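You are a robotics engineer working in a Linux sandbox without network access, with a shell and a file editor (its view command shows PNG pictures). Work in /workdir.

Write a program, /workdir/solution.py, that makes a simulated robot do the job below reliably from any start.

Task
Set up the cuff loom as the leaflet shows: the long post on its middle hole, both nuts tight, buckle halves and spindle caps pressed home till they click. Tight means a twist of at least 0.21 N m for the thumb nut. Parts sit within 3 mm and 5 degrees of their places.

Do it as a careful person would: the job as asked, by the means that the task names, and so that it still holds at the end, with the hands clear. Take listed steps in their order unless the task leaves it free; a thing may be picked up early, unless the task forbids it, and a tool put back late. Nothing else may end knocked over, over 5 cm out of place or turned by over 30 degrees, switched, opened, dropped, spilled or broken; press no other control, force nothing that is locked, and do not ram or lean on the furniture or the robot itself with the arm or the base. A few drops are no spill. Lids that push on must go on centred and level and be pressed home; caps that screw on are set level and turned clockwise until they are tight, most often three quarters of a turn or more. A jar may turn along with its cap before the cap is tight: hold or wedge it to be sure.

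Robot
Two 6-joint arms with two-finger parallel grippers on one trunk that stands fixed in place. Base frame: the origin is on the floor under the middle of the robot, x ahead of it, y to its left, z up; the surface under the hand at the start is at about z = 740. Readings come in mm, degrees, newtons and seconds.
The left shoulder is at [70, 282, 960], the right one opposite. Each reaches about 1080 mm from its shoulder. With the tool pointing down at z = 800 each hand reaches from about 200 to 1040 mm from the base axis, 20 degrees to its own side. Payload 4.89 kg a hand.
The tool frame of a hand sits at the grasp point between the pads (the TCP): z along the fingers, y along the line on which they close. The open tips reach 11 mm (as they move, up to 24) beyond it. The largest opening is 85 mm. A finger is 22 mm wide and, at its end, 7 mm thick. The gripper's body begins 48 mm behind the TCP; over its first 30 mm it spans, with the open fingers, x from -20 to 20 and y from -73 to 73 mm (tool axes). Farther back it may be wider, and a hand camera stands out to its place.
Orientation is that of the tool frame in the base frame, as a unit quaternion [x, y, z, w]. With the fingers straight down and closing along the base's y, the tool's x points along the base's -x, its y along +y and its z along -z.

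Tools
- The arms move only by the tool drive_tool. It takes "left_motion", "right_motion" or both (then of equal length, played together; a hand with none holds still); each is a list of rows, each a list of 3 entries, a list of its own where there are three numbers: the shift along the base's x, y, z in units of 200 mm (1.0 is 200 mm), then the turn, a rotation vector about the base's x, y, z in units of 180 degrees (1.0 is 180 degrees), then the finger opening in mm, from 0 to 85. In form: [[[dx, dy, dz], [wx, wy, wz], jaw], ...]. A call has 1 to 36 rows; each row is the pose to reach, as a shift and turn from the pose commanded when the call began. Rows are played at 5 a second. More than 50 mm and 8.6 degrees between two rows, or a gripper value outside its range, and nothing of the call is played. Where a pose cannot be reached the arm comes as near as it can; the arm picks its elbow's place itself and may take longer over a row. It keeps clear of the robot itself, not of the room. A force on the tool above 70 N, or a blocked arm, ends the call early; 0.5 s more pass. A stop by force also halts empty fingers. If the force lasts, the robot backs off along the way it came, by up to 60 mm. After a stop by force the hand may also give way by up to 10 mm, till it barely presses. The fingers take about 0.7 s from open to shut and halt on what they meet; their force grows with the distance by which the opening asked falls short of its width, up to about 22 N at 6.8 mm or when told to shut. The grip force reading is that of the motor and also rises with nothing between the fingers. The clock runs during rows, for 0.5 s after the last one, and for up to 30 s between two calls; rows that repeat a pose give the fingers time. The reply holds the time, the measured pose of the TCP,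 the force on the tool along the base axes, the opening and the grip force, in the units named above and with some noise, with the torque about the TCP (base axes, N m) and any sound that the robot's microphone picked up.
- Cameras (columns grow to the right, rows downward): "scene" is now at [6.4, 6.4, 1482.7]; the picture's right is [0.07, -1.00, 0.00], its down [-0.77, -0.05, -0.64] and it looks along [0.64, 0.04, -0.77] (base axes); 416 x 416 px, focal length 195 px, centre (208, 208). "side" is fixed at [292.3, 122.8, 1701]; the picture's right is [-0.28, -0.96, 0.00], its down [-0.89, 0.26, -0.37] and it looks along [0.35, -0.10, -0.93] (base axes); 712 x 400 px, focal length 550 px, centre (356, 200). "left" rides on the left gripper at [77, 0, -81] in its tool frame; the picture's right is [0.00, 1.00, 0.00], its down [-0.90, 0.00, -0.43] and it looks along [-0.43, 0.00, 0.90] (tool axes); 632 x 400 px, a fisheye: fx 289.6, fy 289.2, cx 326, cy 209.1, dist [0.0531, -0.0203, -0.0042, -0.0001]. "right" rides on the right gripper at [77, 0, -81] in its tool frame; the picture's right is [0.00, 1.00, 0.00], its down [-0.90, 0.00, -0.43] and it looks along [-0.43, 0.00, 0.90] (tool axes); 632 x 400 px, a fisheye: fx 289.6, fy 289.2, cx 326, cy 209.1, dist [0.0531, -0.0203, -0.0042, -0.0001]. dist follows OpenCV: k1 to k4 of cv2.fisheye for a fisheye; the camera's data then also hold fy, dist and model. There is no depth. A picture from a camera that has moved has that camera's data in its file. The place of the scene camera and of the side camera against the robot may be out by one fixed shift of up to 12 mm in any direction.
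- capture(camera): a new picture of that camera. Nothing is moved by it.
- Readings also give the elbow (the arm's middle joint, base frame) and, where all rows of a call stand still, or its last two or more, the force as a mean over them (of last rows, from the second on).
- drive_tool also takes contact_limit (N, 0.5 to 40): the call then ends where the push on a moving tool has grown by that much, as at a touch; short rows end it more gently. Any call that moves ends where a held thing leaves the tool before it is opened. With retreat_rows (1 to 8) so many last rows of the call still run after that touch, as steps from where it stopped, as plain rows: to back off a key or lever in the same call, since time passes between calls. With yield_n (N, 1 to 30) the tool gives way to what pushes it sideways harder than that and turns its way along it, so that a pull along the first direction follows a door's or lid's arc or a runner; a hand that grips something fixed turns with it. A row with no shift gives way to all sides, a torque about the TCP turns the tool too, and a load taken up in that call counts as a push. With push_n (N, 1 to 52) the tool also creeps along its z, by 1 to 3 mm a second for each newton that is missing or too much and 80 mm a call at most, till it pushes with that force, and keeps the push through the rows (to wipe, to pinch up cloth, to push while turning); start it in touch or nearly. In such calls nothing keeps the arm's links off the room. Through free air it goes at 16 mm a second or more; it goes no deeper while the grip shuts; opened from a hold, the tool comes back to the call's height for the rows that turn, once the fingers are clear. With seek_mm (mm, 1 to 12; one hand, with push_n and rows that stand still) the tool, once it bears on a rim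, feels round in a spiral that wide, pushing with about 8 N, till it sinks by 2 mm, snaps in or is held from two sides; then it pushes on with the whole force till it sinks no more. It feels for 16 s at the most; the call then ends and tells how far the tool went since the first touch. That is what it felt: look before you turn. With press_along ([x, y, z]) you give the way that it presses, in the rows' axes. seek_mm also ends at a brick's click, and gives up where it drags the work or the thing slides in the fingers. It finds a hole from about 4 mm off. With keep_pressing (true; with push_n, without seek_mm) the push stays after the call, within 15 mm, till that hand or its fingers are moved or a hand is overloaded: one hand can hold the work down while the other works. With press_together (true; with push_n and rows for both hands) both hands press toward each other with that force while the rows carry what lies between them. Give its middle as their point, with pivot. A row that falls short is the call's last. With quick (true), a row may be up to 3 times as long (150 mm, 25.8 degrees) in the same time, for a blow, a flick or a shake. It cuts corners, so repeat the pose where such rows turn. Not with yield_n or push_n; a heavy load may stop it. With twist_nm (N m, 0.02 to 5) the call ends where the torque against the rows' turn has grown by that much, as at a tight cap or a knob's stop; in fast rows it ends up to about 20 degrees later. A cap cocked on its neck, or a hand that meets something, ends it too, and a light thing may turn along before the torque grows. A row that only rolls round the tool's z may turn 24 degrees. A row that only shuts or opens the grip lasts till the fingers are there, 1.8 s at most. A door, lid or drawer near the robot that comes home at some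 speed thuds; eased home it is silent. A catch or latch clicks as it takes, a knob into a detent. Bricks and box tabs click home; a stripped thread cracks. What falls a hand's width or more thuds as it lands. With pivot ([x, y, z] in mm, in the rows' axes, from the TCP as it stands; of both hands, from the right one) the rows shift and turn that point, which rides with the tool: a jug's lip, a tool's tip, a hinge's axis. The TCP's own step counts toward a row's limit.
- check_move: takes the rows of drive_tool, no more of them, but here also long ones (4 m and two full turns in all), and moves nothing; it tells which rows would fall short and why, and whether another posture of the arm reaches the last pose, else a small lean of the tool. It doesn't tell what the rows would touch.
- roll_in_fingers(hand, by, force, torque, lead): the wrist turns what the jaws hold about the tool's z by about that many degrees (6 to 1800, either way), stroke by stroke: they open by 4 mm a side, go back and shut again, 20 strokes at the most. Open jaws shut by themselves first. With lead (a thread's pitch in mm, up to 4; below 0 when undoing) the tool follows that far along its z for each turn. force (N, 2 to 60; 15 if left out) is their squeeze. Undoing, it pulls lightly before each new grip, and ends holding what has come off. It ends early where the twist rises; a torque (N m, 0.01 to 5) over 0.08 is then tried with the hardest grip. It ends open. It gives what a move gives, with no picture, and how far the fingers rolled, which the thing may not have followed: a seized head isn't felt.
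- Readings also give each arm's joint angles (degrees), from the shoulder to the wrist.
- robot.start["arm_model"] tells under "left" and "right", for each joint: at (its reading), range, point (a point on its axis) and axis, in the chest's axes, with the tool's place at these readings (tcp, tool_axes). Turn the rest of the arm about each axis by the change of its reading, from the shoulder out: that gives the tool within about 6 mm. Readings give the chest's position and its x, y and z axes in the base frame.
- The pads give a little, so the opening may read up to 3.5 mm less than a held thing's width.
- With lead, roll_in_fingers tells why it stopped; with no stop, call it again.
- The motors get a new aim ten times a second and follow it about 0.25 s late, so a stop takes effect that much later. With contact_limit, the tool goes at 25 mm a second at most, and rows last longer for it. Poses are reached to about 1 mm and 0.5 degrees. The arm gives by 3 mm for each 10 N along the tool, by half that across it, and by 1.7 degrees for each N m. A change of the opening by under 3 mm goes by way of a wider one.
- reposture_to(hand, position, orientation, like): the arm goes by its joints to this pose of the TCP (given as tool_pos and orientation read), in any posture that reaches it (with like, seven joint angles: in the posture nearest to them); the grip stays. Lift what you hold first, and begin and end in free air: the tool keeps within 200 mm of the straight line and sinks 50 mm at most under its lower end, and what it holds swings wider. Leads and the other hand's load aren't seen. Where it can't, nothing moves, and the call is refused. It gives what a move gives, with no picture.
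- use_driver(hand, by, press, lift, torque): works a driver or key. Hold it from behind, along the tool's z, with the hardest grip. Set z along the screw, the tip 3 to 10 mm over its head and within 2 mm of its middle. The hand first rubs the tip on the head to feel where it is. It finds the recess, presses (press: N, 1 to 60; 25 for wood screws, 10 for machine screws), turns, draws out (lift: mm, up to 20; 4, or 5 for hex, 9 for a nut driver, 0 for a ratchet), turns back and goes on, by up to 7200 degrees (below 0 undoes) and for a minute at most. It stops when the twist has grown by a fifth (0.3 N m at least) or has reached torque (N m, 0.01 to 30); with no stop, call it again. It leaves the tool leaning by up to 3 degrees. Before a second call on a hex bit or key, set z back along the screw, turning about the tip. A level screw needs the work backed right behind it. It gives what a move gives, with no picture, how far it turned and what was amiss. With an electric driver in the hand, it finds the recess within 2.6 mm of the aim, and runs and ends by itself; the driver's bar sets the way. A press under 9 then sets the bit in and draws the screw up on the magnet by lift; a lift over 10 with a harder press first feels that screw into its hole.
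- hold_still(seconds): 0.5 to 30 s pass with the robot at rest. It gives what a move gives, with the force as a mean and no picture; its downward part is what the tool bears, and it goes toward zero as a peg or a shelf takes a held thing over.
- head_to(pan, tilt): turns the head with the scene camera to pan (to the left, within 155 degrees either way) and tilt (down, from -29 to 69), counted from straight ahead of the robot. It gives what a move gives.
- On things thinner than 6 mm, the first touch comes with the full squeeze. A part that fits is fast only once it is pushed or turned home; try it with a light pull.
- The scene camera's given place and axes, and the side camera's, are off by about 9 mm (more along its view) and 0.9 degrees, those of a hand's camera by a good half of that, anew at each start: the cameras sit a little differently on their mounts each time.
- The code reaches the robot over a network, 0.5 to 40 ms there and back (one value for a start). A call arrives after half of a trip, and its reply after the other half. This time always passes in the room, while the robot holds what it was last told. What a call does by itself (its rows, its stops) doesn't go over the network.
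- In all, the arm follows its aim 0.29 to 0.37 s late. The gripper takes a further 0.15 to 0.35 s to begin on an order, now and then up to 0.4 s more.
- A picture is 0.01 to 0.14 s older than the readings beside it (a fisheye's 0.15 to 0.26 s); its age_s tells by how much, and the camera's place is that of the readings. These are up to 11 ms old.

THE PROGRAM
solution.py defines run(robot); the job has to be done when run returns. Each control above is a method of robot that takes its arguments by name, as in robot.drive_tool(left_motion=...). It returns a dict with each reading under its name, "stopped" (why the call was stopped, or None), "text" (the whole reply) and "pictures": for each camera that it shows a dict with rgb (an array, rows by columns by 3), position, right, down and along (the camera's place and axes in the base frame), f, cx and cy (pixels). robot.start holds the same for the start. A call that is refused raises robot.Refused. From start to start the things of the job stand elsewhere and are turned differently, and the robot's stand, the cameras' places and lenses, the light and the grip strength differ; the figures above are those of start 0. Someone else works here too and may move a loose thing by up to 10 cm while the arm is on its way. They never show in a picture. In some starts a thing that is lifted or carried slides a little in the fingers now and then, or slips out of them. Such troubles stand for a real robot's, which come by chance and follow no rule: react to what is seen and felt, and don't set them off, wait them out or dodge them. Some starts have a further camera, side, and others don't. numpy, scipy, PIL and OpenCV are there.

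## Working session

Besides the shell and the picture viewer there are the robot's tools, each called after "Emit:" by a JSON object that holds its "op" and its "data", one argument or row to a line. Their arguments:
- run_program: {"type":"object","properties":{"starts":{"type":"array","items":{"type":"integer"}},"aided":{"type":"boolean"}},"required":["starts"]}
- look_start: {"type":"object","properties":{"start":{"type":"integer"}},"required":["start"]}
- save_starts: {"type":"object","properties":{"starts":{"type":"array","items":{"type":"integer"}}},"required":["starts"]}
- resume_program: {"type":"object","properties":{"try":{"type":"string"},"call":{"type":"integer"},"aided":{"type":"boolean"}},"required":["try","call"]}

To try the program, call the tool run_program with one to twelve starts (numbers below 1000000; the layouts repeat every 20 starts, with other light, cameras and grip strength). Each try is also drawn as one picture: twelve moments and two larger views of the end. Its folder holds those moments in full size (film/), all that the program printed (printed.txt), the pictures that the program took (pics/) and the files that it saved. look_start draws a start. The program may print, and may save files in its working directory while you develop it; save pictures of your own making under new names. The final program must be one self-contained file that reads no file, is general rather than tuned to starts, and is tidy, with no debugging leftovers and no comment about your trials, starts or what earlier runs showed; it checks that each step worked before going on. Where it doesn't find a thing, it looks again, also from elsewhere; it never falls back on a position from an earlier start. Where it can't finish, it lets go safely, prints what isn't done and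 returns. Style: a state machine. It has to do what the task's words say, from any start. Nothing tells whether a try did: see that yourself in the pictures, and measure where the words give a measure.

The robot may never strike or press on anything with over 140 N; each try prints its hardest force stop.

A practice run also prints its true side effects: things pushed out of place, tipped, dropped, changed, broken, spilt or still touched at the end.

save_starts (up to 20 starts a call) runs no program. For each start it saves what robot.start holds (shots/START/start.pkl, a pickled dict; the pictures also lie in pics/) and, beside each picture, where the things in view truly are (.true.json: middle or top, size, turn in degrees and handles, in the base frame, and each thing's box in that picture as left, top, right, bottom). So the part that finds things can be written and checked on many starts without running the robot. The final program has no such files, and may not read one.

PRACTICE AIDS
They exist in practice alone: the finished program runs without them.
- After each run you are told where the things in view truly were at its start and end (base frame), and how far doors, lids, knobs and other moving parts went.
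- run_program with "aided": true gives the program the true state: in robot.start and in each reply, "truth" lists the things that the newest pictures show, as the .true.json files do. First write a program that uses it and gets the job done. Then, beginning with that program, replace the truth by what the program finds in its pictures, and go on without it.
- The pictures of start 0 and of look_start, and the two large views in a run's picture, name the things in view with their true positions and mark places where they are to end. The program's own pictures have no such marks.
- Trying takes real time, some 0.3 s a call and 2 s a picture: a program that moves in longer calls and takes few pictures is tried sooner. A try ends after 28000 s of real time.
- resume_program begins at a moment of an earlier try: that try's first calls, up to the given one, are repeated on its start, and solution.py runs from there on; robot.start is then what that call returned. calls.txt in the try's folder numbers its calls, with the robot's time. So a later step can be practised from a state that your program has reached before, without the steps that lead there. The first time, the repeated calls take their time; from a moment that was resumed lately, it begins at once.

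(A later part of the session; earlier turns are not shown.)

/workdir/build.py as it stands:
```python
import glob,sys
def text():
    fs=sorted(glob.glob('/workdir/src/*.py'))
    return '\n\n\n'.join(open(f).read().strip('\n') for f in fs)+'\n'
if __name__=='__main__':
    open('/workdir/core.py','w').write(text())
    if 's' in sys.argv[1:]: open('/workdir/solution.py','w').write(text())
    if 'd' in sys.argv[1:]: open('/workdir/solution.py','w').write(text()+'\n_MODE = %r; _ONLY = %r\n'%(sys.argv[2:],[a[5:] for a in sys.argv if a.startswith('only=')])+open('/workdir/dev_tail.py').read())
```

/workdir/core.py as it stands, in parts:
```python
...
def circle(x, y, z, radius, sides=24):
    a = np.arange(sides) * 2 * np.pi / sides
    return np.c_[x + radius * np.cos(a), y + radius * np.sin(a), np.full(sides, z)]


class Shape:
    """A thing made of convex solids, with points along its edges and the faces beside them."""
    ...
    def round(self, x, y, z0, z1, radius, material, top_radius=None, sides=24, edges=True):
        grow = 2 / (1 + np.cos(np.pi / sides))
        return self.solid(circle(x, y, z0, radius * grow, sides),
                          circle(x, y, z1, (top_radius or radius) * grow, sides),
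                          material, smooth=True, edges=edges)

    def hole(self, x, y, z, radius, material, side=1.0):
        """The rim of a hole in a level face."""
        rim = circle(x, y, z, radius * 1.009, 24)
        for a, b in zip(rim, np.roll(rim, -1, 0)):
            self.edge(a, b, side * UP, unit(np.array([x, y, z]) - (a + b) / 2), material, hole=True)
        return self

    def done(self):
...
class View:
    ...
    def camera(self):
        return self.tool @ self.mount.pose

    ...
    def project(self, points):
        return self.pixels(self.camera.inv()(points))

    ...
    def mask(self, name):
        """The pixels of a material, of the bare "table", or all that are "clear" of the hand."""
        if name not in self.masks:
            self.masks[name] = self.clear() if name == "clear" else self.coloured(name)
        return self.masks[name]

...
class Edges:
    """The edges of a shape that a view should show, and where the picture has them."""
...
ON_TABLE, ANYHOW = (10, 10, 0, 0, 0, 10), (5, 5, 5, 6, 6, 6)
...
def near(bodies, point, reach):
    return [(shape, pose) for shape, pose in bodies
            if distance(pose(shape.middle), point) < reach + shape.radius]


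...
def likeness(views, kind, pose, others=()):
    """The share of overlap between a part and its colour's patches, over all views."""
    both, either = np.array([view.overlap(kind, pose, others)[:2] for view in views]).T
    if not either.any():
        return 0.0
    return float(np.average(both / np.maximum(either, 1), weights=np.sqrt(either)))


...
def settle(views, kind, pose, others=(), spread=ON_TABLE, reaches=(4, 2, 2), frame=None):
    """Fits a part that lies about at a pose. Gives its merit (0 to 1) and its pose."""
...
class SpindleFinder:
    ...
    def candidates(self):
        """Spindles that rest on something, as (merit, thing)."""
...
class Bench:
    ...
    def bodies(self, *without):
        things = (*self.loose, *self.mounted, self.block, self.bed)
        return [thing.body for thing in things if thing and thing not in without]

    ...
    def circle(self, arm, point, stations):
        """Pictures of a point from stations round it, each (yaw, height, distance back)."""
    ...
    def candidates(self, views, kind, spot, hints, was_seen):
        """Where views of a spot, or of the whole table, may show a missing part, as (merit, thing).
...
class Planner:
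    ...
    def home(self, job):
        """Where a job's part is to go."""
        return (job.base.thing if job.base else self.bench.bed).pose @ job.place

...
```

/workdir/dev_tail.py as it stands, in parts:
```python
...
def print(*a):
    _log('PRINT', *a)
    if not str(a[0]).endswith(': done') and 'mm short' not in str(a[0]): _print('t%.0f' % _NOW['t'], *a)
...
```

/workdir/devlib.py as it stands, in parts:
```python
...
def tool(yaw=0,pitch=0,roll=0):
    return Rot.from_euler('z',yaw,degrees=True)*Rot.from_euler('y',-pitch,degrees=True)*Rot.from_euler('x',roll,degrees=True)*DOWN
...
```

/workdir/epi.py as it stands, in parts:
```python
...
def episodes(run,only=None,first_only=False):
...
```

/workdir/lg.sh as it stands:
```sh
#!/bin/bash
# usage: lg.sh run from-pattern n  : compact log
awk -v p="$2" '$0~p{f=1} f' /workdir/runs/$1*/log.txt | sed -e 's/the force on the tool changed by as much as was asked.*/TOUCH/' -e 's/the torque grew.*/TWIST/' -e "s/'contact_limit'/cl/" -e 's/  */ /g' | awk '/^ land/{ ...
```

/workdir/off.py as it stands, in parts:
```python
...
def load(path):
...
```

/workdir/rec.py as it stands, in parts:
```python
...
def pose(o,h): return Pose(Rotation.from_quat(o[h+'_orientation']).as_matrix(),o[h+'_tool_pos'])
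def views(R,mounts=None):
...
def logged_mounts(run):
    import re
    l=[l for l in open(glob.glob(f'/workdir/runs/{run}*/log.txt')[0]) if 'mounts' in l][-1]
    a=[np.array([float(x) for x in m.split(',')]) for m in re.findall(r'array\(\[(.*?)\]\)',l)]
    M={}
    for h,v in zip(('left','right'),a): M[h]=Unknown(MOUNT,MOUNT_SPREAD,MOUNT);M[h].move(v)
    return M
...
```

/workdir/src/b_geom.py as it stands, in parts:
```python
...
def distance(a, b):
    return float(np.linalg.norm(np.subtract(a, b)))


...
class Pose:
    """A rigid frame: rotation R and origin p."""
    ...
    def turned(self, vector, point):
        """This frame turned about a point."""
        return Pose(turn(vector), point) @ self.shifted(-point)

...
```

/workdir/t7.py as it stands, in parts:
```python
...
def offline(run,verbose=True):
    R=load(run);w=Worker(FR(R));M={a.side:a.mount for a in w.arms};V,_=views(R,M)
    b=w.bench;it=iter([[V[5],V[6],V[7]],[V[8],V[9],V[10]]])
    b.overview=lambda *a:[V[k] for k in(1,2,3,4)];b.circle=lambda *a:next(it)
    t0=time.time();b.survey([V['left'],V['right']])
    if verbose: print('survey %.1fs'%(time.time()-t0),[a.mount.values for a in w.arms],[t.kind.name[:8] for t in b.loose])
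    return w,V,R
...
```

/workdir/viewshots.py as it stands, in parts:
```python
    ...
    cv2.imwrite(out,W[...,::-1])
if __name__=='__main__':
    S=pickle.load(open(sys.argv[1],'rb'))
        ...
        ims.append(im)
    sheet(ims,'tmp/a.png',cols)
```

```bash
cd /workdir && python3 build.py && (timeout 550 python3 - <<'E'
from t7 import *
import re
for run in ['019_start48','019_start49','019_start50']:
    try:
        w,V,R=offline(run)
        l=[l for l in open(glob.glob(f'runs/{run}*/log.txt')[0]) if 'mounts' in l][0]
        print(run,w.bench.bed.pose.p,w.bench.bed.pose.yaw,l.split('bed')[1].strip())
    except Fault as e: print(run,e)
E
) &
cd /workdir && sleep 3; timeout 550 python3 - <<'E'
from t7 import *
import re
for run in ['019_start51','019_start52','019_start53']:
    try:
        w,V,R=offline(run)
        l=[l for l in open(glob.glob(f'runs/{run}*/log.txt')[0]) if 'mounts' in l][0]
        print(run,w.bench.bed.pose.p,w.bench.bed.pose.yaw,l.split('bed')[1].strip())
    except Fault as e: print(run,e)
E
wait
```

```text
019_start51 the close pictures don't show the parts where the overview did
019_start52 the close pictures don't show the parts where the overview did
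survey 43.5s [array([ 4.24, -1.91, -8.23, -0.15,  0.36,  0.03]), array([-0.78,  3.74, -7.51, -0.66, -0.16,  0.19])] ['long pos', 'short po', 'orange b', 'green bo', 'buckle s', 'buckle t', 'thumb nu', 'thumb nu', 'spindle ', 'spindle ', 'spindle', 'spindle']
019_start53 [523.08 -49.85 740.  ] -89.92856663965124 [523.08 -49.85 740.  ] yaw -89.9 tilt 0.0
survey 41.4s [array([ 1.81, -4.28, 12.64, -0.19,  0.72, -0.04]), array([-0.6 , -1.93, -6.4 ,  0.38,  0.45, -0.07])] ['short po', 'long pos', 'orange b', 'green bo', 'buckle s', 'buckle t', 'thumb nu', 'thumb nu', 'spindle ', 'spindle ', 'spindle', 'spindle']
019_start48 [522.89 -50.14 740.  ] -89.8760107882199 [522.89 -50.15 740.  ] yaw -89.9 tilt 0.0
019_start49 the close pictures don't show the parts where the overview did
survey 35.7s [array([-4.26,  6.11, -5.23,  0.01,  0.14,  0.37]), array([ 1.98, -0.1 ,  3.02, -0.06,  0.34, -0.12])] ['long pos', 'short po', 'orange b', 'green bo', 'buckle t', 'buckle s', 'thumb nu', 'thumb nu', 'spindle ', 'spindle ', 'spindle', 'spindle']
019_start50 [437.58  92.46 740.  ] -84.67080953050385 [437.85  92.49 740.  ] yaw -84.7 tilt 0.0
```

```bash
cd /workdir && python3 build.py d
```

```text
(no output)
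```

Emit:
{"op": "run_program", "data": {
  "starts": [54,55,56,57,58,59],
  "aided": true
}}

```text
start 54: the program ran to its end; ended at 813 s after 260 calls; force stops 0; side effects: none; picture: runs/020_start54/film.png
truly, at the start (base frame, mm): cuff loom bed middle [553.0, 100.0, 761.0], turned -88.0 degrees; short post middle [678.0, -71.0, 770.0], turned 81.0 degrees; long post middle [684.0, 312.0, 770.0], turned -101.0 degrees; bobbin spindle middle [748.0, 126.0, 781.0], turned 90.0 degrees; orange bobbin middle [767.0, 440.0, 762.0], turned 168.0 degrees; bobbin spindle middle [748.0, 74.0, 781.0], turned 90.0 degrees; green bobbin middle [801.0, -106.0, 762.0], turned 176.0 degrees; red buckle tongue middle [495.0, -207.0, 746.0], turned 3.0 degrees; red buckle socket middle [512.0, 415.0, 746.0], turned 156.0 degrees; thumb nut middle [766.0, 308.0, 747.0], turned -40.0 degrees; thumb nut middle [665.0, -234.0, 747.0], turned 165.0 degrees; spindle cap middle [672.0, 160.0, 749.0], turned 145.0 degrees; spindle cap middle [691.0, -173.0, 749.0], turned 127.0 degrees; white sample bracelet middle [594.0, 573.0, 749.0], turned -58.0 degrees; pin block middle [573.0, -310.0, 752.0], turned -78.0 degrees; guide plate middle [678.0, -300.0, 745.0], turned -98.0 degrees
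truly, at the end (base frame, mm): cuff loom bed middle [552.0, 100.0, 761.0], turned -88.0 degrees; short post middle [515.0, 257.0, 788.0], turned -87.0 degrees; long post middle [525.0, -32.0, 788.0], turned 84.0 degrees; bobbin spindle middle [594.0, 147.0, 782.0], turned 92.0 degrees; orange bobbin middle [594.0, 146.0, 784.0], turned 169.0 degrees; bobbin spindle middle [597.0, 57.0, 782.0], turned 92.0 degrees; green bobbin middle [597.0, 57.0, 784.0], turned 177.0 degrees; red buckle tongue middle [516.0, 217.0, 812.0], turned -178.0 degrees; red buckle socket middle [523.0, 32.0, 813.0], turned 143.0 degrees; thumb nut middle [515.0, 284.0, 773.0], turned -151.0 degrees; thumb nut middle [525.0, -66.0, 773.0], turned -82.0 degrees; spindle cap middle [594.0, 147.0, 818.0], turned 147.0 degrees; spindle cap middle [597.0, 57.0, 818.0], turned 128.0 degrees; frame pin middle [565.0, -592.0, 801.0], turned 90.0 degrees; purple sample bracelet middle [472.0, 577.0, 749.0], turned 132.0 degrees; pink tier middle [348.0, 580.0, 761.0], turned -103.0 degrees
real 1093 s, sim 813 s, calls 260, pics 46

start 55: the program ran to its end; ended at 834 s after 277 calls; force stops 0; side effects: none; picture: runs/020_start55/film.png
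truly, at the start (base frame, mm): cuff loom bed middle [482.0, 50.0, 761.0], turned -92.0 degrees; short post middle [617.0, -50.0, 770.0], turned 89.0 degrees; long post middle [680.0, 199.0, 770.0], turned -110.0 degrees; bobbin spindle middle [698.0, 76.0, 781.0], turned 90.0 degrees; orange bobbin middle [654.0, 316.0, 762.0], turned -8.0 degrees; bobbin spindle middle [698.0, 24.0, 781.0], turned 90.0 degrees; green bobbin middle [731.0, -152.0, 762.0], turned 123.0 degrees; red buckle tongue middle [545.0, -236.0, 746.0], turned -35.0 degrees; red buckle socket middle [561.0, 336.0, 746.0], turned 170.0 degrees; thumb nut middle [403.0, 417.0, 747.0], turned 28.0 degrees; thumb nut middle [416.0, -246.0, 747.0], turned -126.0 degrees; spindle cap middle [442.0, 308.0, 749.0], turned 55.0 degrees; spindle cap middle [684.0, -87.0, 749.0], turned -144.0 degrees; white sample bracelet middle [544.0, 523.0, 749.0], turned -58.0 degrees; guide plate middle [628.0, -350.0, 745.0], turned -98.0 degrees; pin block middle [523.0, -360.0, 752.0], turned -78.0 degrees
truly, at the end (base frame, mm): cuff loom bed middle [481.0, 50.0, 761.0], turned -92.0 degrees; short post middle [456.0, 209.0, 788.0], turned -89.0 degrees; long post middle [446.0, -81.0, 788.0], turned 83.0 degrees; bobbin spindle middle [526.0, 94.0, 782.0], turned 90.0 degrees; orange bobbin middle [526.0, 94.0, 784.0], turned -10.0 degrees; bobbin spindle middle [523.0, 4.0, 782.0], turned 88.0 degrees; green bobbin middle [523.0, 4.0, 784.0], turned 119.0 degrees; red buckle tongue middle [454.0, 169.0, 812.0], turned -177.0 degrees; red buckle socket middle [448.0, -16.0, 813.0], turned 118.0 degrees; thumb nut middle [456.0, 236.0, 773.0], turned -91.0 degrees; thumb nut middle [444.0, -113.0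, 773.0], turned -64.0 degrees; spindle cap middle [526.0, 94.0, 818.0], turned -17.0 degrees; spindle cap middle [523.0, 4.0, 818.0], turned -146.0 degrees; frame pin middle [515.0, -642.0, 801.0], turned 90.0 degrees; purple sample bracelet middle [422.0, 527.0, 749.0], turned 132.0 degrees; frame pin middle [550.0, -661.0, 801.0], turned 90.0 degrees
t544 buckle socket: the fingers closed to 0 mm, not on the part
real 1122 s, sim 834 s, calls 277, pics 53

start 56: the program ran to its end; ended at 858 s after 301 calls; force stops 0; side effects: none; picture: runs/020_start56/film.png
truly, at the start (base frame, mm): cuff loom bed middle [578.0, 90.0, 761.0], turned -74.0 degrees; short post middle [754.0, -48.0, 770.0], turned 92.0 degrees; long post middle [720.0, 285.0, 770.0], turned -95.0 degrees; bobbin spindle middle [798.0, 126.0, 781.0], turned 90.0 degrees; orange bobbin middle [801.0, 319.0, 762.0], turned 74.0 degrees; bobbin spindle middle [798.0, 74.0, 781.0], turned 90.0 degrees; green bobbin middle [838.0, -193.0, 762.0], turned 123.0 degrees; red buckle tongue middle [527.0, -184.0, 746.0], turned -26.0 degrees; red buckle socket middle [637.0, 386.0, 746.0], turned -172.0 degrees; thumb nut middle [836.0, 407.0, 747.0], turned 70.0 degrees; thumb nut middle [749.0, -204.0, 747.0], turned 16.0 degrees; spindle cap middle [745.0, 389.0, 749.0], turned -121.0 degrees; spindle cap middle [775.0, 212.0, 749.0], turned -13.0 degrees; white sample bracelet middle [644.0, 573.0, 749.0], turned -58.0 degrees; purple sample bracelet middle [522.0, 577.0, 749.0], turned 132.0 degrees; pin block middle [623.0, -310.0, 752.0], turned -78.0 degrees
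truly, at the end (base frame, mm): cuff loom bed middle [578.0, 90.0, 761.0], turned -74.0 degrees; short post middle [503.0, 232.0, 788.0], turned -73.0 degrees; long post middle [585.0, -45.0, 788.0], turned 104.0 degrees; bobbin spindle middle [607.0, 145.0, 782.0], turned 87.0 degrees; orange bobbin middle [608.0, 145.0, 784.0], turned 77.0 degrees; bobbin spindle middle [632.0, 59.0, 782.0], turned 86.0 degrees; green bobbin middle [632.0, 59.0, 784.0], turned 119.0 degrees; red buckle tongue middle [515.0, 193.0, 812.0], turned -162.0 degrees; red buckle socket middle [566.0, 17.0, 813.0], turned 112.0 degrees; thumb nut middle [496.0, 259.0, 773.0], turned -47.0 degrees; thumb nut middle [594.0, -77.0, 773.0], turned -72.0 degrees; spindle cap middle [607.0, 145.0, 818.0], turned -124.0 degrees; spindle cap middle [632.0, 59.0, 818.0], turned -16.0 degrees; pink tier middle [398.0, 580.0, 761.0], turned -103.0 degrees; purple sample bracelet middle [522.0, 577.0, 749.0], turned 132.0 degrees; frame pin middle [615.0, -592.0, 801.0], turned 90.0 degrees
t680 orange bobbin: the fingers closed to 0 mm, not on the part
real 1158 s, sim 858 s, calls 301, pics 54

start 57: the program ran to its end; ended at 424 s after 141 calls; force stops 0; side effects: none; picture: runs/020_start57/film.png
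truly, at the start (base frame, mm): cuff loom bed middle [532.0, -13.0, 761.0], turned 179.0 degrees; short post middle [612.0, -190.0, 770.0], turned 117.0 degrees; long post middle [735.0, 222.0, 770.0], turned -82.0 degrees; bobbin spindle middle [798.0, 26.0, 781.0], turned 90.0 degrees; orange bobbin middle [808.0, 242.0, 762.0], turned -85.0 degrees; bobbin spindle middle [798.0, -26.0, 781.0], turned 90.0 degrees; green bobbin middle [721.0, -240.0, 762.0], turned -50.0 degrees; red buckle tongue middle [500.0, -286.0, 746.0], turned -45.0 degrees; red buckle socket middle [574.0, 305.0, 746.0], turned -155.0 degrees; thumb nut middle [543.0, 378.0, 747.0], turned 170.0 degrees; thumb nut middle [750.0, -137.0, 747.0], turned -155.0 degrees; spindle cap middle [647.0, 124.0, 749.0], turned 103.0 degrees; spindle cap middle [801.0, -321.0, 749.0], turned 8.0 degrees; pin block middle [623.0, -410.0, 752.0], turned -78.0 degrees; guide plate middle [728.0, -400.0, 745.0], turned -98.0 degrees; ball post middle [743.0, -485.0, 756.0], turned -90.0 degrees
truly, at the end (base frame, mm): cuff loom bed middle [532.0, -13.0, 761.0], turned 179.0 degrees; short post middle [689.0, 16.0, 788.0], turned -7.0 degrees; long post middle [401.0, 20.0, 788.0], turned -180.0 degrees; bobbin spindle middle [798.0, 26.0, 781.0], turned 90.0 degrees; orange bobbin middle [808.0, 242.0, 762.0], turned -85.0 degrees; bobbin spindle middle [798.0, -26.0, 781.0], turned 90.0 degrees; green bobbin middle [721.0, -240.0, 762.0], turned -50.0 degrees; red buckle tongue middle [500.0, -286.0, 746.0], turned -45.0 degrees; red buckle socket middle [574.0, 305.0, 746.0], turned -155.0 degrees; thumb nut middle [648.0, 6.0, 773.0], turned 19.0 degrees; thumb nut middle [750.0, -137.0, 747.0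], turned -155.0 degrees; spindle cap middle [647.0, 124.0, 749.0], turned 103.0 degrees; spindle cap middle [801.0, -321.0, 749.0], turned 8.0 degrees; pink tier middle [398.0, 480.0, 761.0], turned -103.0 degrees; yellow sample bracelet middle [406.0, 603.0, 749.0], turned -128.0 degrees; purple sample bracelet middle [522.0, 477.0, 749.0], turned 132.0 degrees
t65 survey: the close pictures don't show the parts where the overview did
t270 nut of the short post: the part slipped out of the fingers
t416 nut of the short post: the thumb nut is nowhere to be seen
t424 not done: nut of the short post
t424 not done: nut of the long post
t424 not done: buckle tongue
t424 not done: buckle socket
t424 not done: spindle of the orange bobbin
t424 not done: spindle of the green bobbin
t424 not done: orange bobbin
t424 not done: green bobbin
t424 not done: cap of the orange bobbin
t424 not done: cap of the green bobbin
real 474 s, sim 424 s, calls 141, pics 48

start 58: the program ran to its end; ended at 811 s after 264 calls; force stops 0; side effects: none; picture: runs/020_start58/film.png
truly, at the start (base frame, mm): cuff loom bed middle [654.0, -50.0, 761.0], turned -90.0 degrees; short post middle [748.0, -188.0, 770.0], turned 89.0 degrees; long post middle [764.0, 110.0, 770.0], turned -72.0 degrees; bobbin spindle middle [798.0, -24.0, 781.0], turned 90.0 degrees; orange bobbin middle [705.0, 270.0, 762.0], turned 89.0 degrees; bobbin spindle middle [798.0, -76.0, 781.0], turned 90.0 degrees; green bobbin middle [823.0, -154.0, 762.0], turned -22.0 degrees; red buckle tongue middle [693.0, -316.0, 746.0], turned 5.0 degrees; red buckle socket middle [507.0, 238.0, 746.0], turned -156.0 degrees; thumb nut middle [844.0, 205.0, 747.0], turned -9.0 degrees; thumb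 nut middle [734.0, -374.0, 747.0], turned 87.0 degrees; spindle cap middle [468.0, 4.0, 749.0], turned 11.0 degrees; spindle cap middle [816.0, -278.0, 749.0], turned 5.0 degrees; pin block middle [623.0, -460.0, 752.0], turned -78.0 degrees; purple sample bracelet middle [522.0, 427.0, 749.0], turned 132.0 degrees; guide plate middle [728.0, -450.0, 745.0], turned -98.0 degrees
truly, at the end (base frame, mm): cuff loom bed middle [654.0, -50.0, 761.0], turned -90.0 degrees; short post middle [623.0, 108.0, 788.0], turned -88.0 degrees; long post middle [623.0, -182.0, 788.0], turned 83.0 degrees; bobbin spindle middle [698.0, -95.0, 782.0], turned 90.0 degrees; orange bobbin middle [698.0, -5.0, 784.0], turned 89.0 degrees; bobbin spindle middle [698.0, -5.0, 782.0], turned 90.0 degrees; green bobbin middle [697.0, -95.0, 784.0], turned -23.0 degrees; red buckle tongue middle [622.0, 67.0, 812.0], turned -14.0 degrees; red buckle socket middle [623.0, -118.0, 812.0], turned 33.0 degrees; thumb nut middle [622.0, 135.0, 773.0], turned -122.0 degrees; thumb nut middle [623.0, -215.0, 773.0], turned 126.0 degrees; spindle cap middle [698.0, -5.0, 818.0], turned 12.0 degrees; spindle cap middle [698.0, -95.0, 818.0], turned 6.0 degrees; yellow sample bracelet middle [406.0, 553.0, 749.0], turned -128.0 degrees; teal tier middle [543.0, 550.0, 761.0], turned -86.0 degrees; pink tier middle [398.0, 430.0, 761.0], turned -103.0 degrees
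real 1086 s, sim 811 s, calls 264, pics 46

start 59: the program ran to its end; ended at 798 s after 269 calls; force stops 0; side effects: none; picture: runs/020_start59/film.png
truly, at the start (base frame, mm): cuff loom bed middle [554.0, -50.0, 761.0], turned -90.0 degrees; short post middle [675.0, -162.0, 770.0], turned 103.0 degrees; long post middle [669.0, 82.0, 770.0], turned -74.0 degrees; bobbin spindle middle [698.0, -24.0, 781.0], turned 90.0 degrees; orange bobbin middle [703.0, -259.0, 762.0], turned -129.0 degrees; bobbin spindle middle [698.0, -76.0, 781.0], turned 90.0 degrees; green bobbin middle [419.0, -64.0, 762.0], turned 22.0 degrees; red buckle tongue middle [528.0, -331.0, 746.0], turned -37.0 degrees; red buckle socket middle [469.0, 270.0, 746.0], turned 171.0 degrees; thumb nut middle [743.0, 300.0, 747.0], turned 53.0 degrees; thumb nut middle [358.0, -143.0, 747.0], turned -175.0 degrees; spindle cap middle [735.0, -174.0, 749.0], turned 25.0 degrees; spindle cap middle [395.0, -285.0, 749.0], turned 68.0 degrees; white sample bracelet middle [544.0, 423.0, 749.0], turned -58.0 degrees; guide plate middle [628.0, -450.0, 745.0], turned -98.0 degrees; pin block middle [523.0, -460.0, 752.0], turned -78.0 degrees
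truly, at the end (base frame, mm): cuff loom bed middle [554.0, -50.0, 761.0], turned -90.0 degrees; short post middle [523.0, 108.0, 788.0], turned -87.0 degrees; long post middle [522.0, -182.0, 788.0], turned 87.0 degrees; bobbin spindle middle [597.0, -95.0, 782.0], turned 78.0 degrees; orange bobbin middle [597.0, -5.0, 784.0], turned -113.0 degrees; bobbin spindle middle [597.0, -5.0, 782.0], turned 90.0 degrees; green bobbin middle [597.0, -95.0, 784.0], turned 23.0 degrees; red buckle tongue middle [523.0, 67.0, 812.0], turned -179.0 degrees; red buckle socket middle [522.0, -117.0, 813.0], turned 118.0 degrees; thumb nut middle [523.0, 135.0, 773.0], turned -58.0 degrees; thumb nut middle [522.0, -215.0, 773.0], turned -78.0 degrees; spindle cap middle [597.0, -95.0, 818.0], turned 26.0 degrees; spindle cap middle [597.0, -5.0, 818.0], turned 68.0 degrees; teal tier middle [443.0, 550.0, 761.0], turned -86.0 degrees; purple sample bracelet middle [422.0, 427.0, 749.0], turned 132.0 degrees; pin block middle [523.0, -460.0, 752.0], turned -78.0 degrees
t624 spindle of the green bobbin: the part slipped out of the fingers
real 1066 s, sim 798 s, calls 269, pics 50
```

```bash
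cd /workdir; ./lg.sh 020_start57 'STATE carry nut of the short' 70 200 | grep -v '^ #.* [lr] t' | head -50
```

```text
STATE carry nut of the short post t265
PRINT nut of the short post: the part slipped out of the fingers
STATE recover nut of the short post t270
 #90 l hold_still t271 [701.8 13.5 865.7] yaw 176.7 tilt 0.3 F [0.4 0.1 0.5] Tz 0.0 w 0.0 j6 18.9 {'seconds': 0.5}
STATE search nut of the short post t273
 #94 capture pic 28
 #96 capture pic 29
 #98 capture pic 30
 bed share 0.78 [532.39 17.87 740. ] yaw 178.9 tilt 0.0 moved [0.05 0.05 0. ]
 settle candidates thumb nut merit 0.05 [717.3 14.5 771.8] yaw 178.9 tilt 0.0 moved [-0.05 0.08 -1.2 ] truth-est [-69.3 -8.5 -6.3] tilt 135
 settle candidates thumb nut merit 0.00 [542.75 377.68 740.37] yaw 0.0 tilt 0.0 moved [-0.1 -0. 0.37] truth-est [ 105.26 -371.69 25.13] tilt 135
 standing thumb nut 0.57 [390. 582. 747.] t0;
 candidates thumb nut 0.52 [653. 4. 773.] t72; thumb nut 0.16 [390. 582. 747.] t0; thumb nut 0.05 [717. 14. 779.] t0; thumb nut 0.00 [543. 378. 748.] t0; truth-est [-5.4 2.25 0.12] tilt 135
STATE search nut of the short post t283
 #100 capture pic 31
 #102 capture pic 32
 #105 capture pic 33
 #107 capture pic 34
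 bed share 0.82 [532.66 17.85 740. ] yaw 178.8 tilt 0.0 moved [ 0.27 -0.02 0. ]
 settle candidates thumb nut merit 0.09 [717.65 13.94 774.33] yaw 178.8 tilt 0.0 moved [ 0.04 -0.17 1.33] truth-est [-69.65 -7.94 -8.83] tilt 135
 settle candidates thumb nut merit 0.00 [542.84 377.69 740. ] yaw 0.0 tilt 0.0 moved [0. 0. 0.] truth-est [ 105.16 -371.69 25.5 ] tilt 135
 standing thumb nut 0.63 [ 746. -484. 747.] t0; thumb nut 0.61 [1001. 587. 748.] t0;
 candidates thumb nut 0.79 [652. 4. 770.] t52; thumb nut 0.52 [1001. 587. 748.] t0; thumb nut 0.14 [ 746. -484. 747.] t0; thumb nut 0.09 [718. 14. 782.] t0; truth-est [-3.7 2.07 2.59] tilt 135
STATE search nut of the short post t314
 #109 capture pic 35
 #111 capture pic 36
 #113 capture pic 37
 bed share 0.85 [532.71 17.97 740. ] yaw 178.9 tilt 0.0 moved [0.05 0.12 0. ]
 settle candidates thumb nut merit 0.07 [717.23 14.52 770.54] yaw 178.9 tilt 0.0 moved [-0.44 0.01 -2.46] truth-est [-69.23 -8.52 -5.04] tilt 135
 settle candidates thumb nut merit 0.00 [542.84 377.69 740. ] yaw 0.0 tilt 0.0 moved [0. 0. 0.] truth-est [ 105.16 -371.69 25.5 ] tilt 135
 standing
 candidates thumb nut 0.67 [652. 4. 769.] t49; thumb nut 0.07 [717. 15. 778.] t0; thumb nut 0.00 [543. 378. 747.] t0; truth-est [-3.98 1.99 3.59] tilt 135
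STATE search nut of the short post t331
 #116 capture pic 38
 #118 capture pic 39
 #120 capture pic 40
 bed share 0.82 [532.73 19.2 740. ] yaw 178.8 tilt 0.0 moved [0.03 1.23 0. ]
 settle candidates thumb nut merit 0.00 [717.69 15.42 773. ] yaw 178.8 tilt 0.0 moved [0. 0. 0.] truth-est [-69.69 -9.42 -7.5 ] tilt 135
 settle candidates thumb nut merit 0.00 [542.84 377.69 740. ] yaw 0.0 tilt 0.0 moved [0. 0. 0.] truth-est [ 105.16 -371.69 25.5 ] tilt 135
 standing thumb nut 0.24 [988. 555. 747.] t0; thumb nut 0.24 [889. 580. 747.] t0; thumb nut 0.18 [960. 482. 748.] t0;
 candidates thumb nut 0.24 [988. 555. 747.] t0; thumb nut 0.24 [889. 580. 747.] t0; thumb nut 0.18 [960. 482. 748.] t0; thumb nut 0.00 [718. 15. 780.] t0; truth-est [-339.97 -548.5 25.5 ] tilt 135
STATE search nut of the short post t359
 #123 capture pic 41
 #125 capture pic 42
 #128 capture pic 43
```

View /workdir/runs/020_start57/film.png

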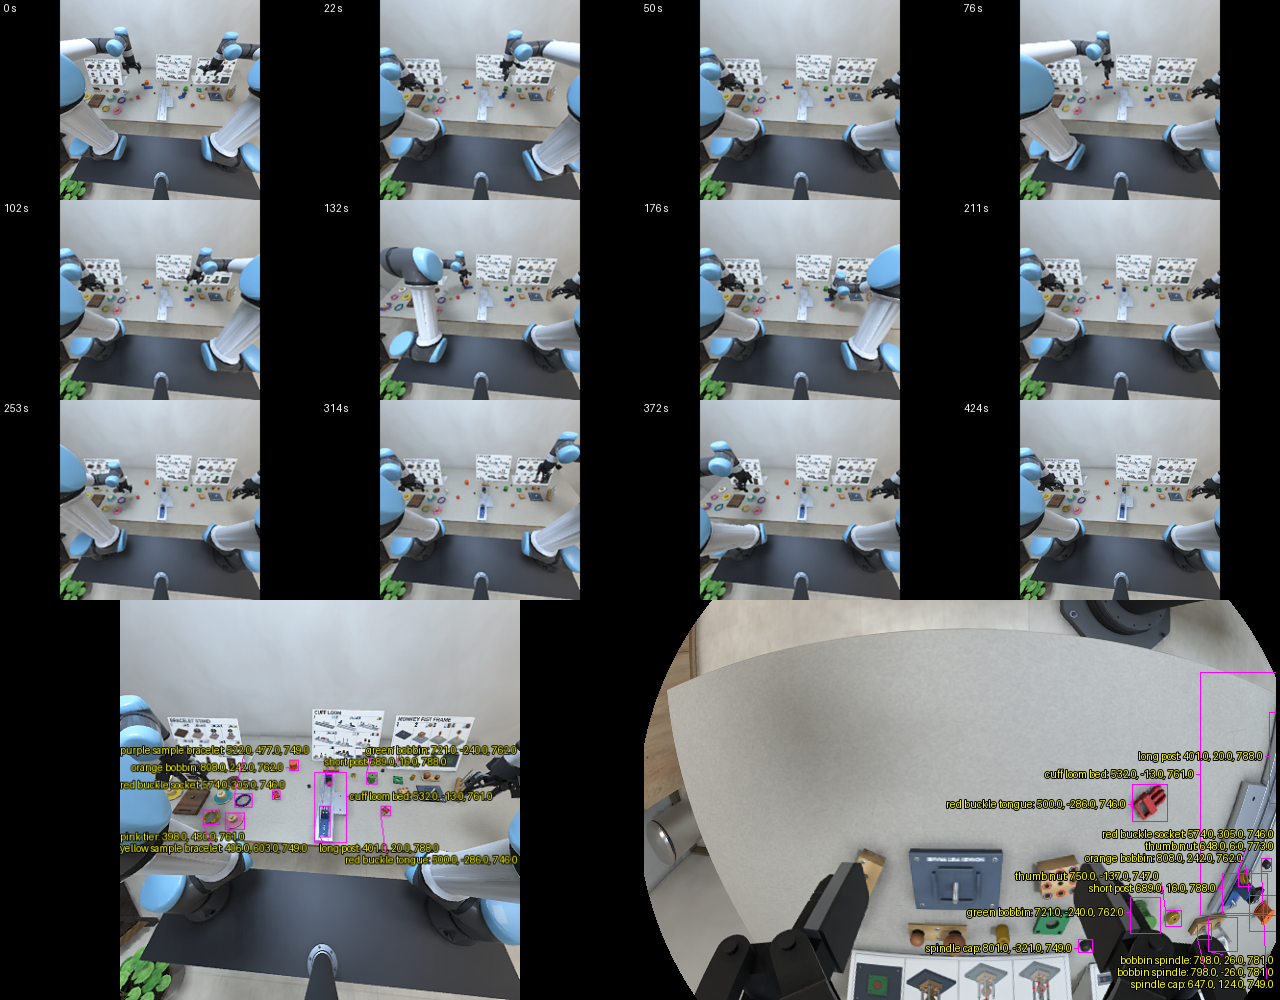

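```bash
cd /workdir && cat viewshots.py | head -30; cat > t19.py <<'E'
from epi import *
import sys
def crop(v,p,half=28,size=200):
    c=v.project(np.array(p,float));r=half*v.focal[0]/distance(p,v.camera.p)
    M=np.array([[size/2/r,0,size/2-c[0]*size/2/r],[0,size/2/r,size/2-c[1]*size/2/r]])
    return cv2.warpAffine(v.rgb,M,(size,size),flags=cv2.INTER_CUBIC)
if __name__=='__main__':
    rows=[]
    for run,pics in (('020_start57',(28,29,30,35,36,37)),('019_start50',(26,27,28,30,31,32)),('019_start53',(27,28,29,34,35,36)),('019_start51',(41,42,43,8,9,10))):
        R=load(run);V,M=views(R,logged_mounts(run));row=[]
        for k in pics:
            v=V[k];tr=[t for t in v.truth if t['name']=='thumb nut']
            if not tr: row.append(np.zeros((200,200,3),np.uint8));continue
            t=max(tr,key=lambda t:t['tilt']-distance(t['centre'],v.camera.p)/100)
            im=crop(v,t['centre']);cv2.putText(im,'%s/%d t%d z%d d%d'%(run[-2:],k,t['tilt'],t['centre'][2],distance(t['centre'],v.camera.p)),(2,14),0,0.45,(255,0,0),1);row.append(im)
        rows.append(np.hstack(row))
    cv2.imwrite('tmp/a.png',np.vstack(rows)[...,::-1])
E
python3 t19.py
```

```text
import pickle,sys,numpy as np,cv2
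def sheet(ims,out,cols=3):
    h=max(i.shape[0] for i in ims);w=max(i.shape[1] for i in ims)
    W=np.zeros((h*((len(ims)+cols-1)//cols),w*cols,3),np.uint8)
    for k,im in enumerate(ims): W[h*(k//cols):h*(k//cols)+im.shape[0],w*(k%cols):w*(k%cols)+im.shape[1]]=im
    cv2.imwrite(out,W[...,::-1])
if __name__=='__main__':
    S=pickle.load(open(sys.argv[1],'rb'))
    idx=eval(sys.argv[2]); crop=eval(sys.argv[3]) if len(sys.argv)>3 else (0,0,632,400); sc=float(sys.argv[4]) if len(sys.argv)>4 else 1
    cols=int(sys.argv[5]) if len(sys.argv)>5 else 3
    gam=float(sys.argv[6]) if len(sys.argv)>6 else 1
    ims=[]
    for i in idx:
        im=S[i]['pic']['rgb'][crop[1]:crop[3],crop[0]:crop[2]][::-1,::-1]
        im=(255*(im/255.)**gam).astype(np.uint8)
        im=cv2.resize(im,None,fx=sc,fy=sc,interpolation=cv2.INTER_CUBIC)
        cv2.putText(im,'%d %s'%(i,S[i]['tag']),(4,16),0,0.55,(255,255,0),1)
        ims.append(im)
    sheet(ims,'tmp/a.png',cols)
```

View /workdir/tmp/a.png

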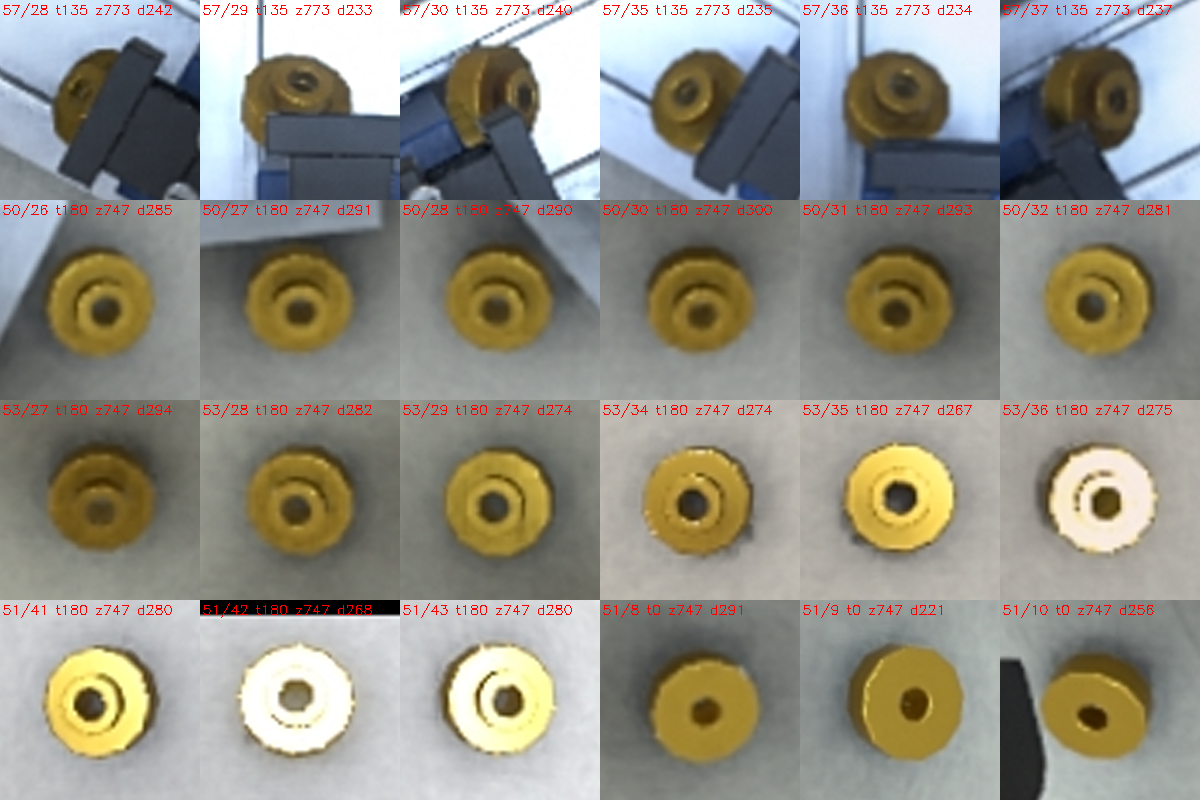

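```bash
cd /workdir && cat > t20.py <<'E'
from epi import *
import sys
HUB = Shape(1.5).round(0, 0, 0, 5, 7.7, "brass", edges=False).hole(0, 0, 0, 7.7, "brass", -1).done()
REV=Pose().turned([180,0,0],np.array([0,0,7.5]))
for run in sys.argv[1].split(','):
    for e in episodes(run,['nut'],False):
        b=e['bench'];vs=e['views'];kind=e['job'].kind
        if len(vs)!=3: continue
        spot=vs[1].tool.p*(1,1,0)+(-20,0,850)
        r=b.candidates(vs,kind,spot,[e['w'].planner.home(e['job'])],True)
        m,t=r[0]
        tr=min(e['truth'],key=lambda x:distance(x['centre'],t.middle)) if e['truth'] else None
        if not tr or distance(tr['centre'],t.middle)>20: print(run[-2:],e['pics'][1],'none',tr and tr['tilt']);continue
        p=t.pose if t.pose.tilt>90 else t.pose@REV
        ws=[Edges(v,HUB,p,2,b.bodies()).weight for v in vs]
        m2,p2=settle(vs,kind,t.pose@REV,b.bodies(),ANYHOW)
        print(run[-2:],e['pics'][1],'%.2f t%.0f/%d'%(m,t.pose.tilt,tr['tilt']),['%.2f(%d)'%(w.mean() if len(w) else -1,len(w)) for w in ws],'rev %.2f t%.0f'%(m2,p2.tilt),flush=True)
E
python3 t20.py 019_start48,019_start49,019_start50,020_start57 > tmp/o1 & python3 t20.py 019_start51,019_start52,019_start53 >tmp/o2; wait; cat tmp/o1 tmp/o2
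```

```text
48 36 0.87 t0/0 ['0.10(24)', '0.05(24)', '0.07(24)'] rev 0.89 t170
48 43 0.83 t90/90 ['0.85(24)', '0.88(22)', '0.92(24)'] rev 0.62 t93
48 46 0.77 t95/90 ['-1.00(0)', '-1.00(0)', '-1.00(0)'] rev 0.58 t80
48 50 0.76 t93/90 ['-1.00(0)', '-1.00(0)', '-1.00(0)'] rev 0.61 t88
48 55 0.84 t0/0 ['0.37(24)', '0.36(24)', '0.35(24)'] rev 0.84 t173
48 64 0.84 t0/0 ['0.20(24)', '0.30(24)', '0.53(24)'] rev 0.86 t173
49 45 0.89 t180/180 ['1.00(24)', '1.00(24)', '0.92(24)'] rev 0.89 t1
49 52 0.84 t0/0 ['0.14(24)', '0.27(24)', '0.27(24)'] rev 0.85 t174
50 27 0.82 t20/180 ['0.76(24)', '0.68(24)', '0.69(24)'] rev 0.84 t179
50 31 0.81 t0/180 ['0.68(24)', '0.61(24)', '0.69(24)'] rev 0.85 t179
50 34 0.83 t0/180 ['0.79(24)', '0.93(24)', '0.90(24)'] rev 0.89 t177
50 38 none None
50 45 0.86 t0/0 ['0.16(24)', '0.11(24)', '0.32(24)'] rev 0.87 t173
57 29 0.58 t143/135 ['0.61(5)', '0.44(11)', '0.19(4)'] rev 0.56 t35
57 36 0.62 t57/135 ['0.57(22)', '0.53(24)', '0.36(21)'] rev 0.51 t119
57 39 none 135
51 42 0.58 t0/180 ['1.00(24)', '0.52(24)', '0.75(24)'] rev 0.61 t178
51 45 0.81 t0/180 ['0.96(24)', '1.00(24)', '0.94(24)'] rev 0.87 t177
51 52 0.86 t0/0 ['0.09(24)', '0.17(24)', '0.17(24)'] rev 0.88 t172
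52 47 0.83 t0/180 ['0.76(24)', '0.99(24)', '0.87(24)'] rev 0.87 t179
52 55 0.86 t0/0 ['0.24(24)', '0.13(24)', '0.18(24)'] rev 0.88 t171
53 28 0.83 t0/180 ['0.45(24)', '0.78(24)', '0.92(24)'] rev 0.87 t178
53 35 0.71 t0/180 ['0.86(24)', '0.87(24)', '0.52(24)'] rev 0.73 t178
53 40 0.80 t27/180 ['0.96(24)', '0.96(24)', '0.97(24)'] rev 0.80 t178
53 45 none None
53 54 0.88 t176/180 ['0.96(24)', '1.00(24)', '1.00(24)'] rev 0.89 t3
```

```bash
cd /workdir && cat > t21.py <<'E'
from epi import *
import sys
def crop(v,img,p,half=30,size=200,inter=cv2.INTER_CUBIC):
    c=v.project(np.array(p,float));r=half*v.focal[0]/distance(p,v.camera.p)
    M=np.array([[size/2/r,0,size/2-c[0]*size/2/r],[0,size/2/r,size/2-c[1]*size/2/r]])
    return cv2.warpAffine(img,M,(size,size),flags=inter),M
def show(vs,thing,others,half=30,size=200,text=''):
    row=[];row2=[]
    for v in vs:
        im,M=crop(v,v.rgb,thing.middle,half,size)
        mk,_=crop(v,v.mask(thing.kind.material).astype(np.uint8)*255,thing.middle,half,size,cv2.INTER_NEAREST)
        mk=np.dstack([mk//2]*3)
        e=Edges(v,*thing.body,2,others)
        for q,w in zip(v.project(thing.pose(e.points)),e.weight):
            for I in (im,mk): cv2.circle(I,tuple(int(round(x)) for x in M@[*q,1]),1,(0,255,0) if w>0 else (255,0,255),-1)
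        for s,p in near(others,thing.middle,50):
            e=Edges(v,s,p,2,[])
            for q in v.project(p(e.points)): cv2.circle(mk,tuple(int(round(x)) for x in M@[*q,1]),1,(255,0,0),-1)
        row.append(im);row2.append(mk)
    im=np.hstack(row+row2);cv2.putText(im,text,(2,14),0,0.45,(255,0,0),1);return im
if __name__=='__main__':
    rows=[]
    for spec in sys.argv[1:]:
        run,pic=spec.split('/')
        for e in episodes(run,None,False):
            if e['pics'][1]!=int(pic): continue
            b=e['bench'];vs=e['views'];kind=e['job'].kind
            spot=vs[1].tool.p*(1,1,0)+(-20,0,850)
            r=b.candidates(vs,kind,spot,[e['w'].planner.home(e['job'])],True)
            tr=e['truth'][0] if e['truth'] else None
            m,t=r[0]
            rows.append(show(vs,t,b.bodies(),kind.shape.radius*1.4,200,'%s %.2f t%.0f/%s like %.2f'%(spec[-5:],m,t.pose.tilt,tr and tr['tilt'],likeness(vs,kind,t.pose,b.bodies()))))
            print(spec,m,t.middle,tr and tr['centre']);break
    cv2.imwrite('tmp/a.png',np.vstack(rows)[...,::-1])
E
python3 t21.py 020_start57/29 020_start57/36 019_start51/42 019_start48/13
```

```text
020_start57/29 0.5759093754256268 [651.24   6.22 768.17] [648.0, 6.0, 773.0]
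020_start57/36 0.615355325228931 [651.97   2.17 765.65] [648.0, 6.0, 773.0]
019_start51/42 0.5793820769999841 [500.34  60.26 747.5 ] [500.0, 61.0, 747.0]
019_start48/13 0.521635817191102 [536.43  69.05 770.55] [531.0, 62.0, 792.0]
```

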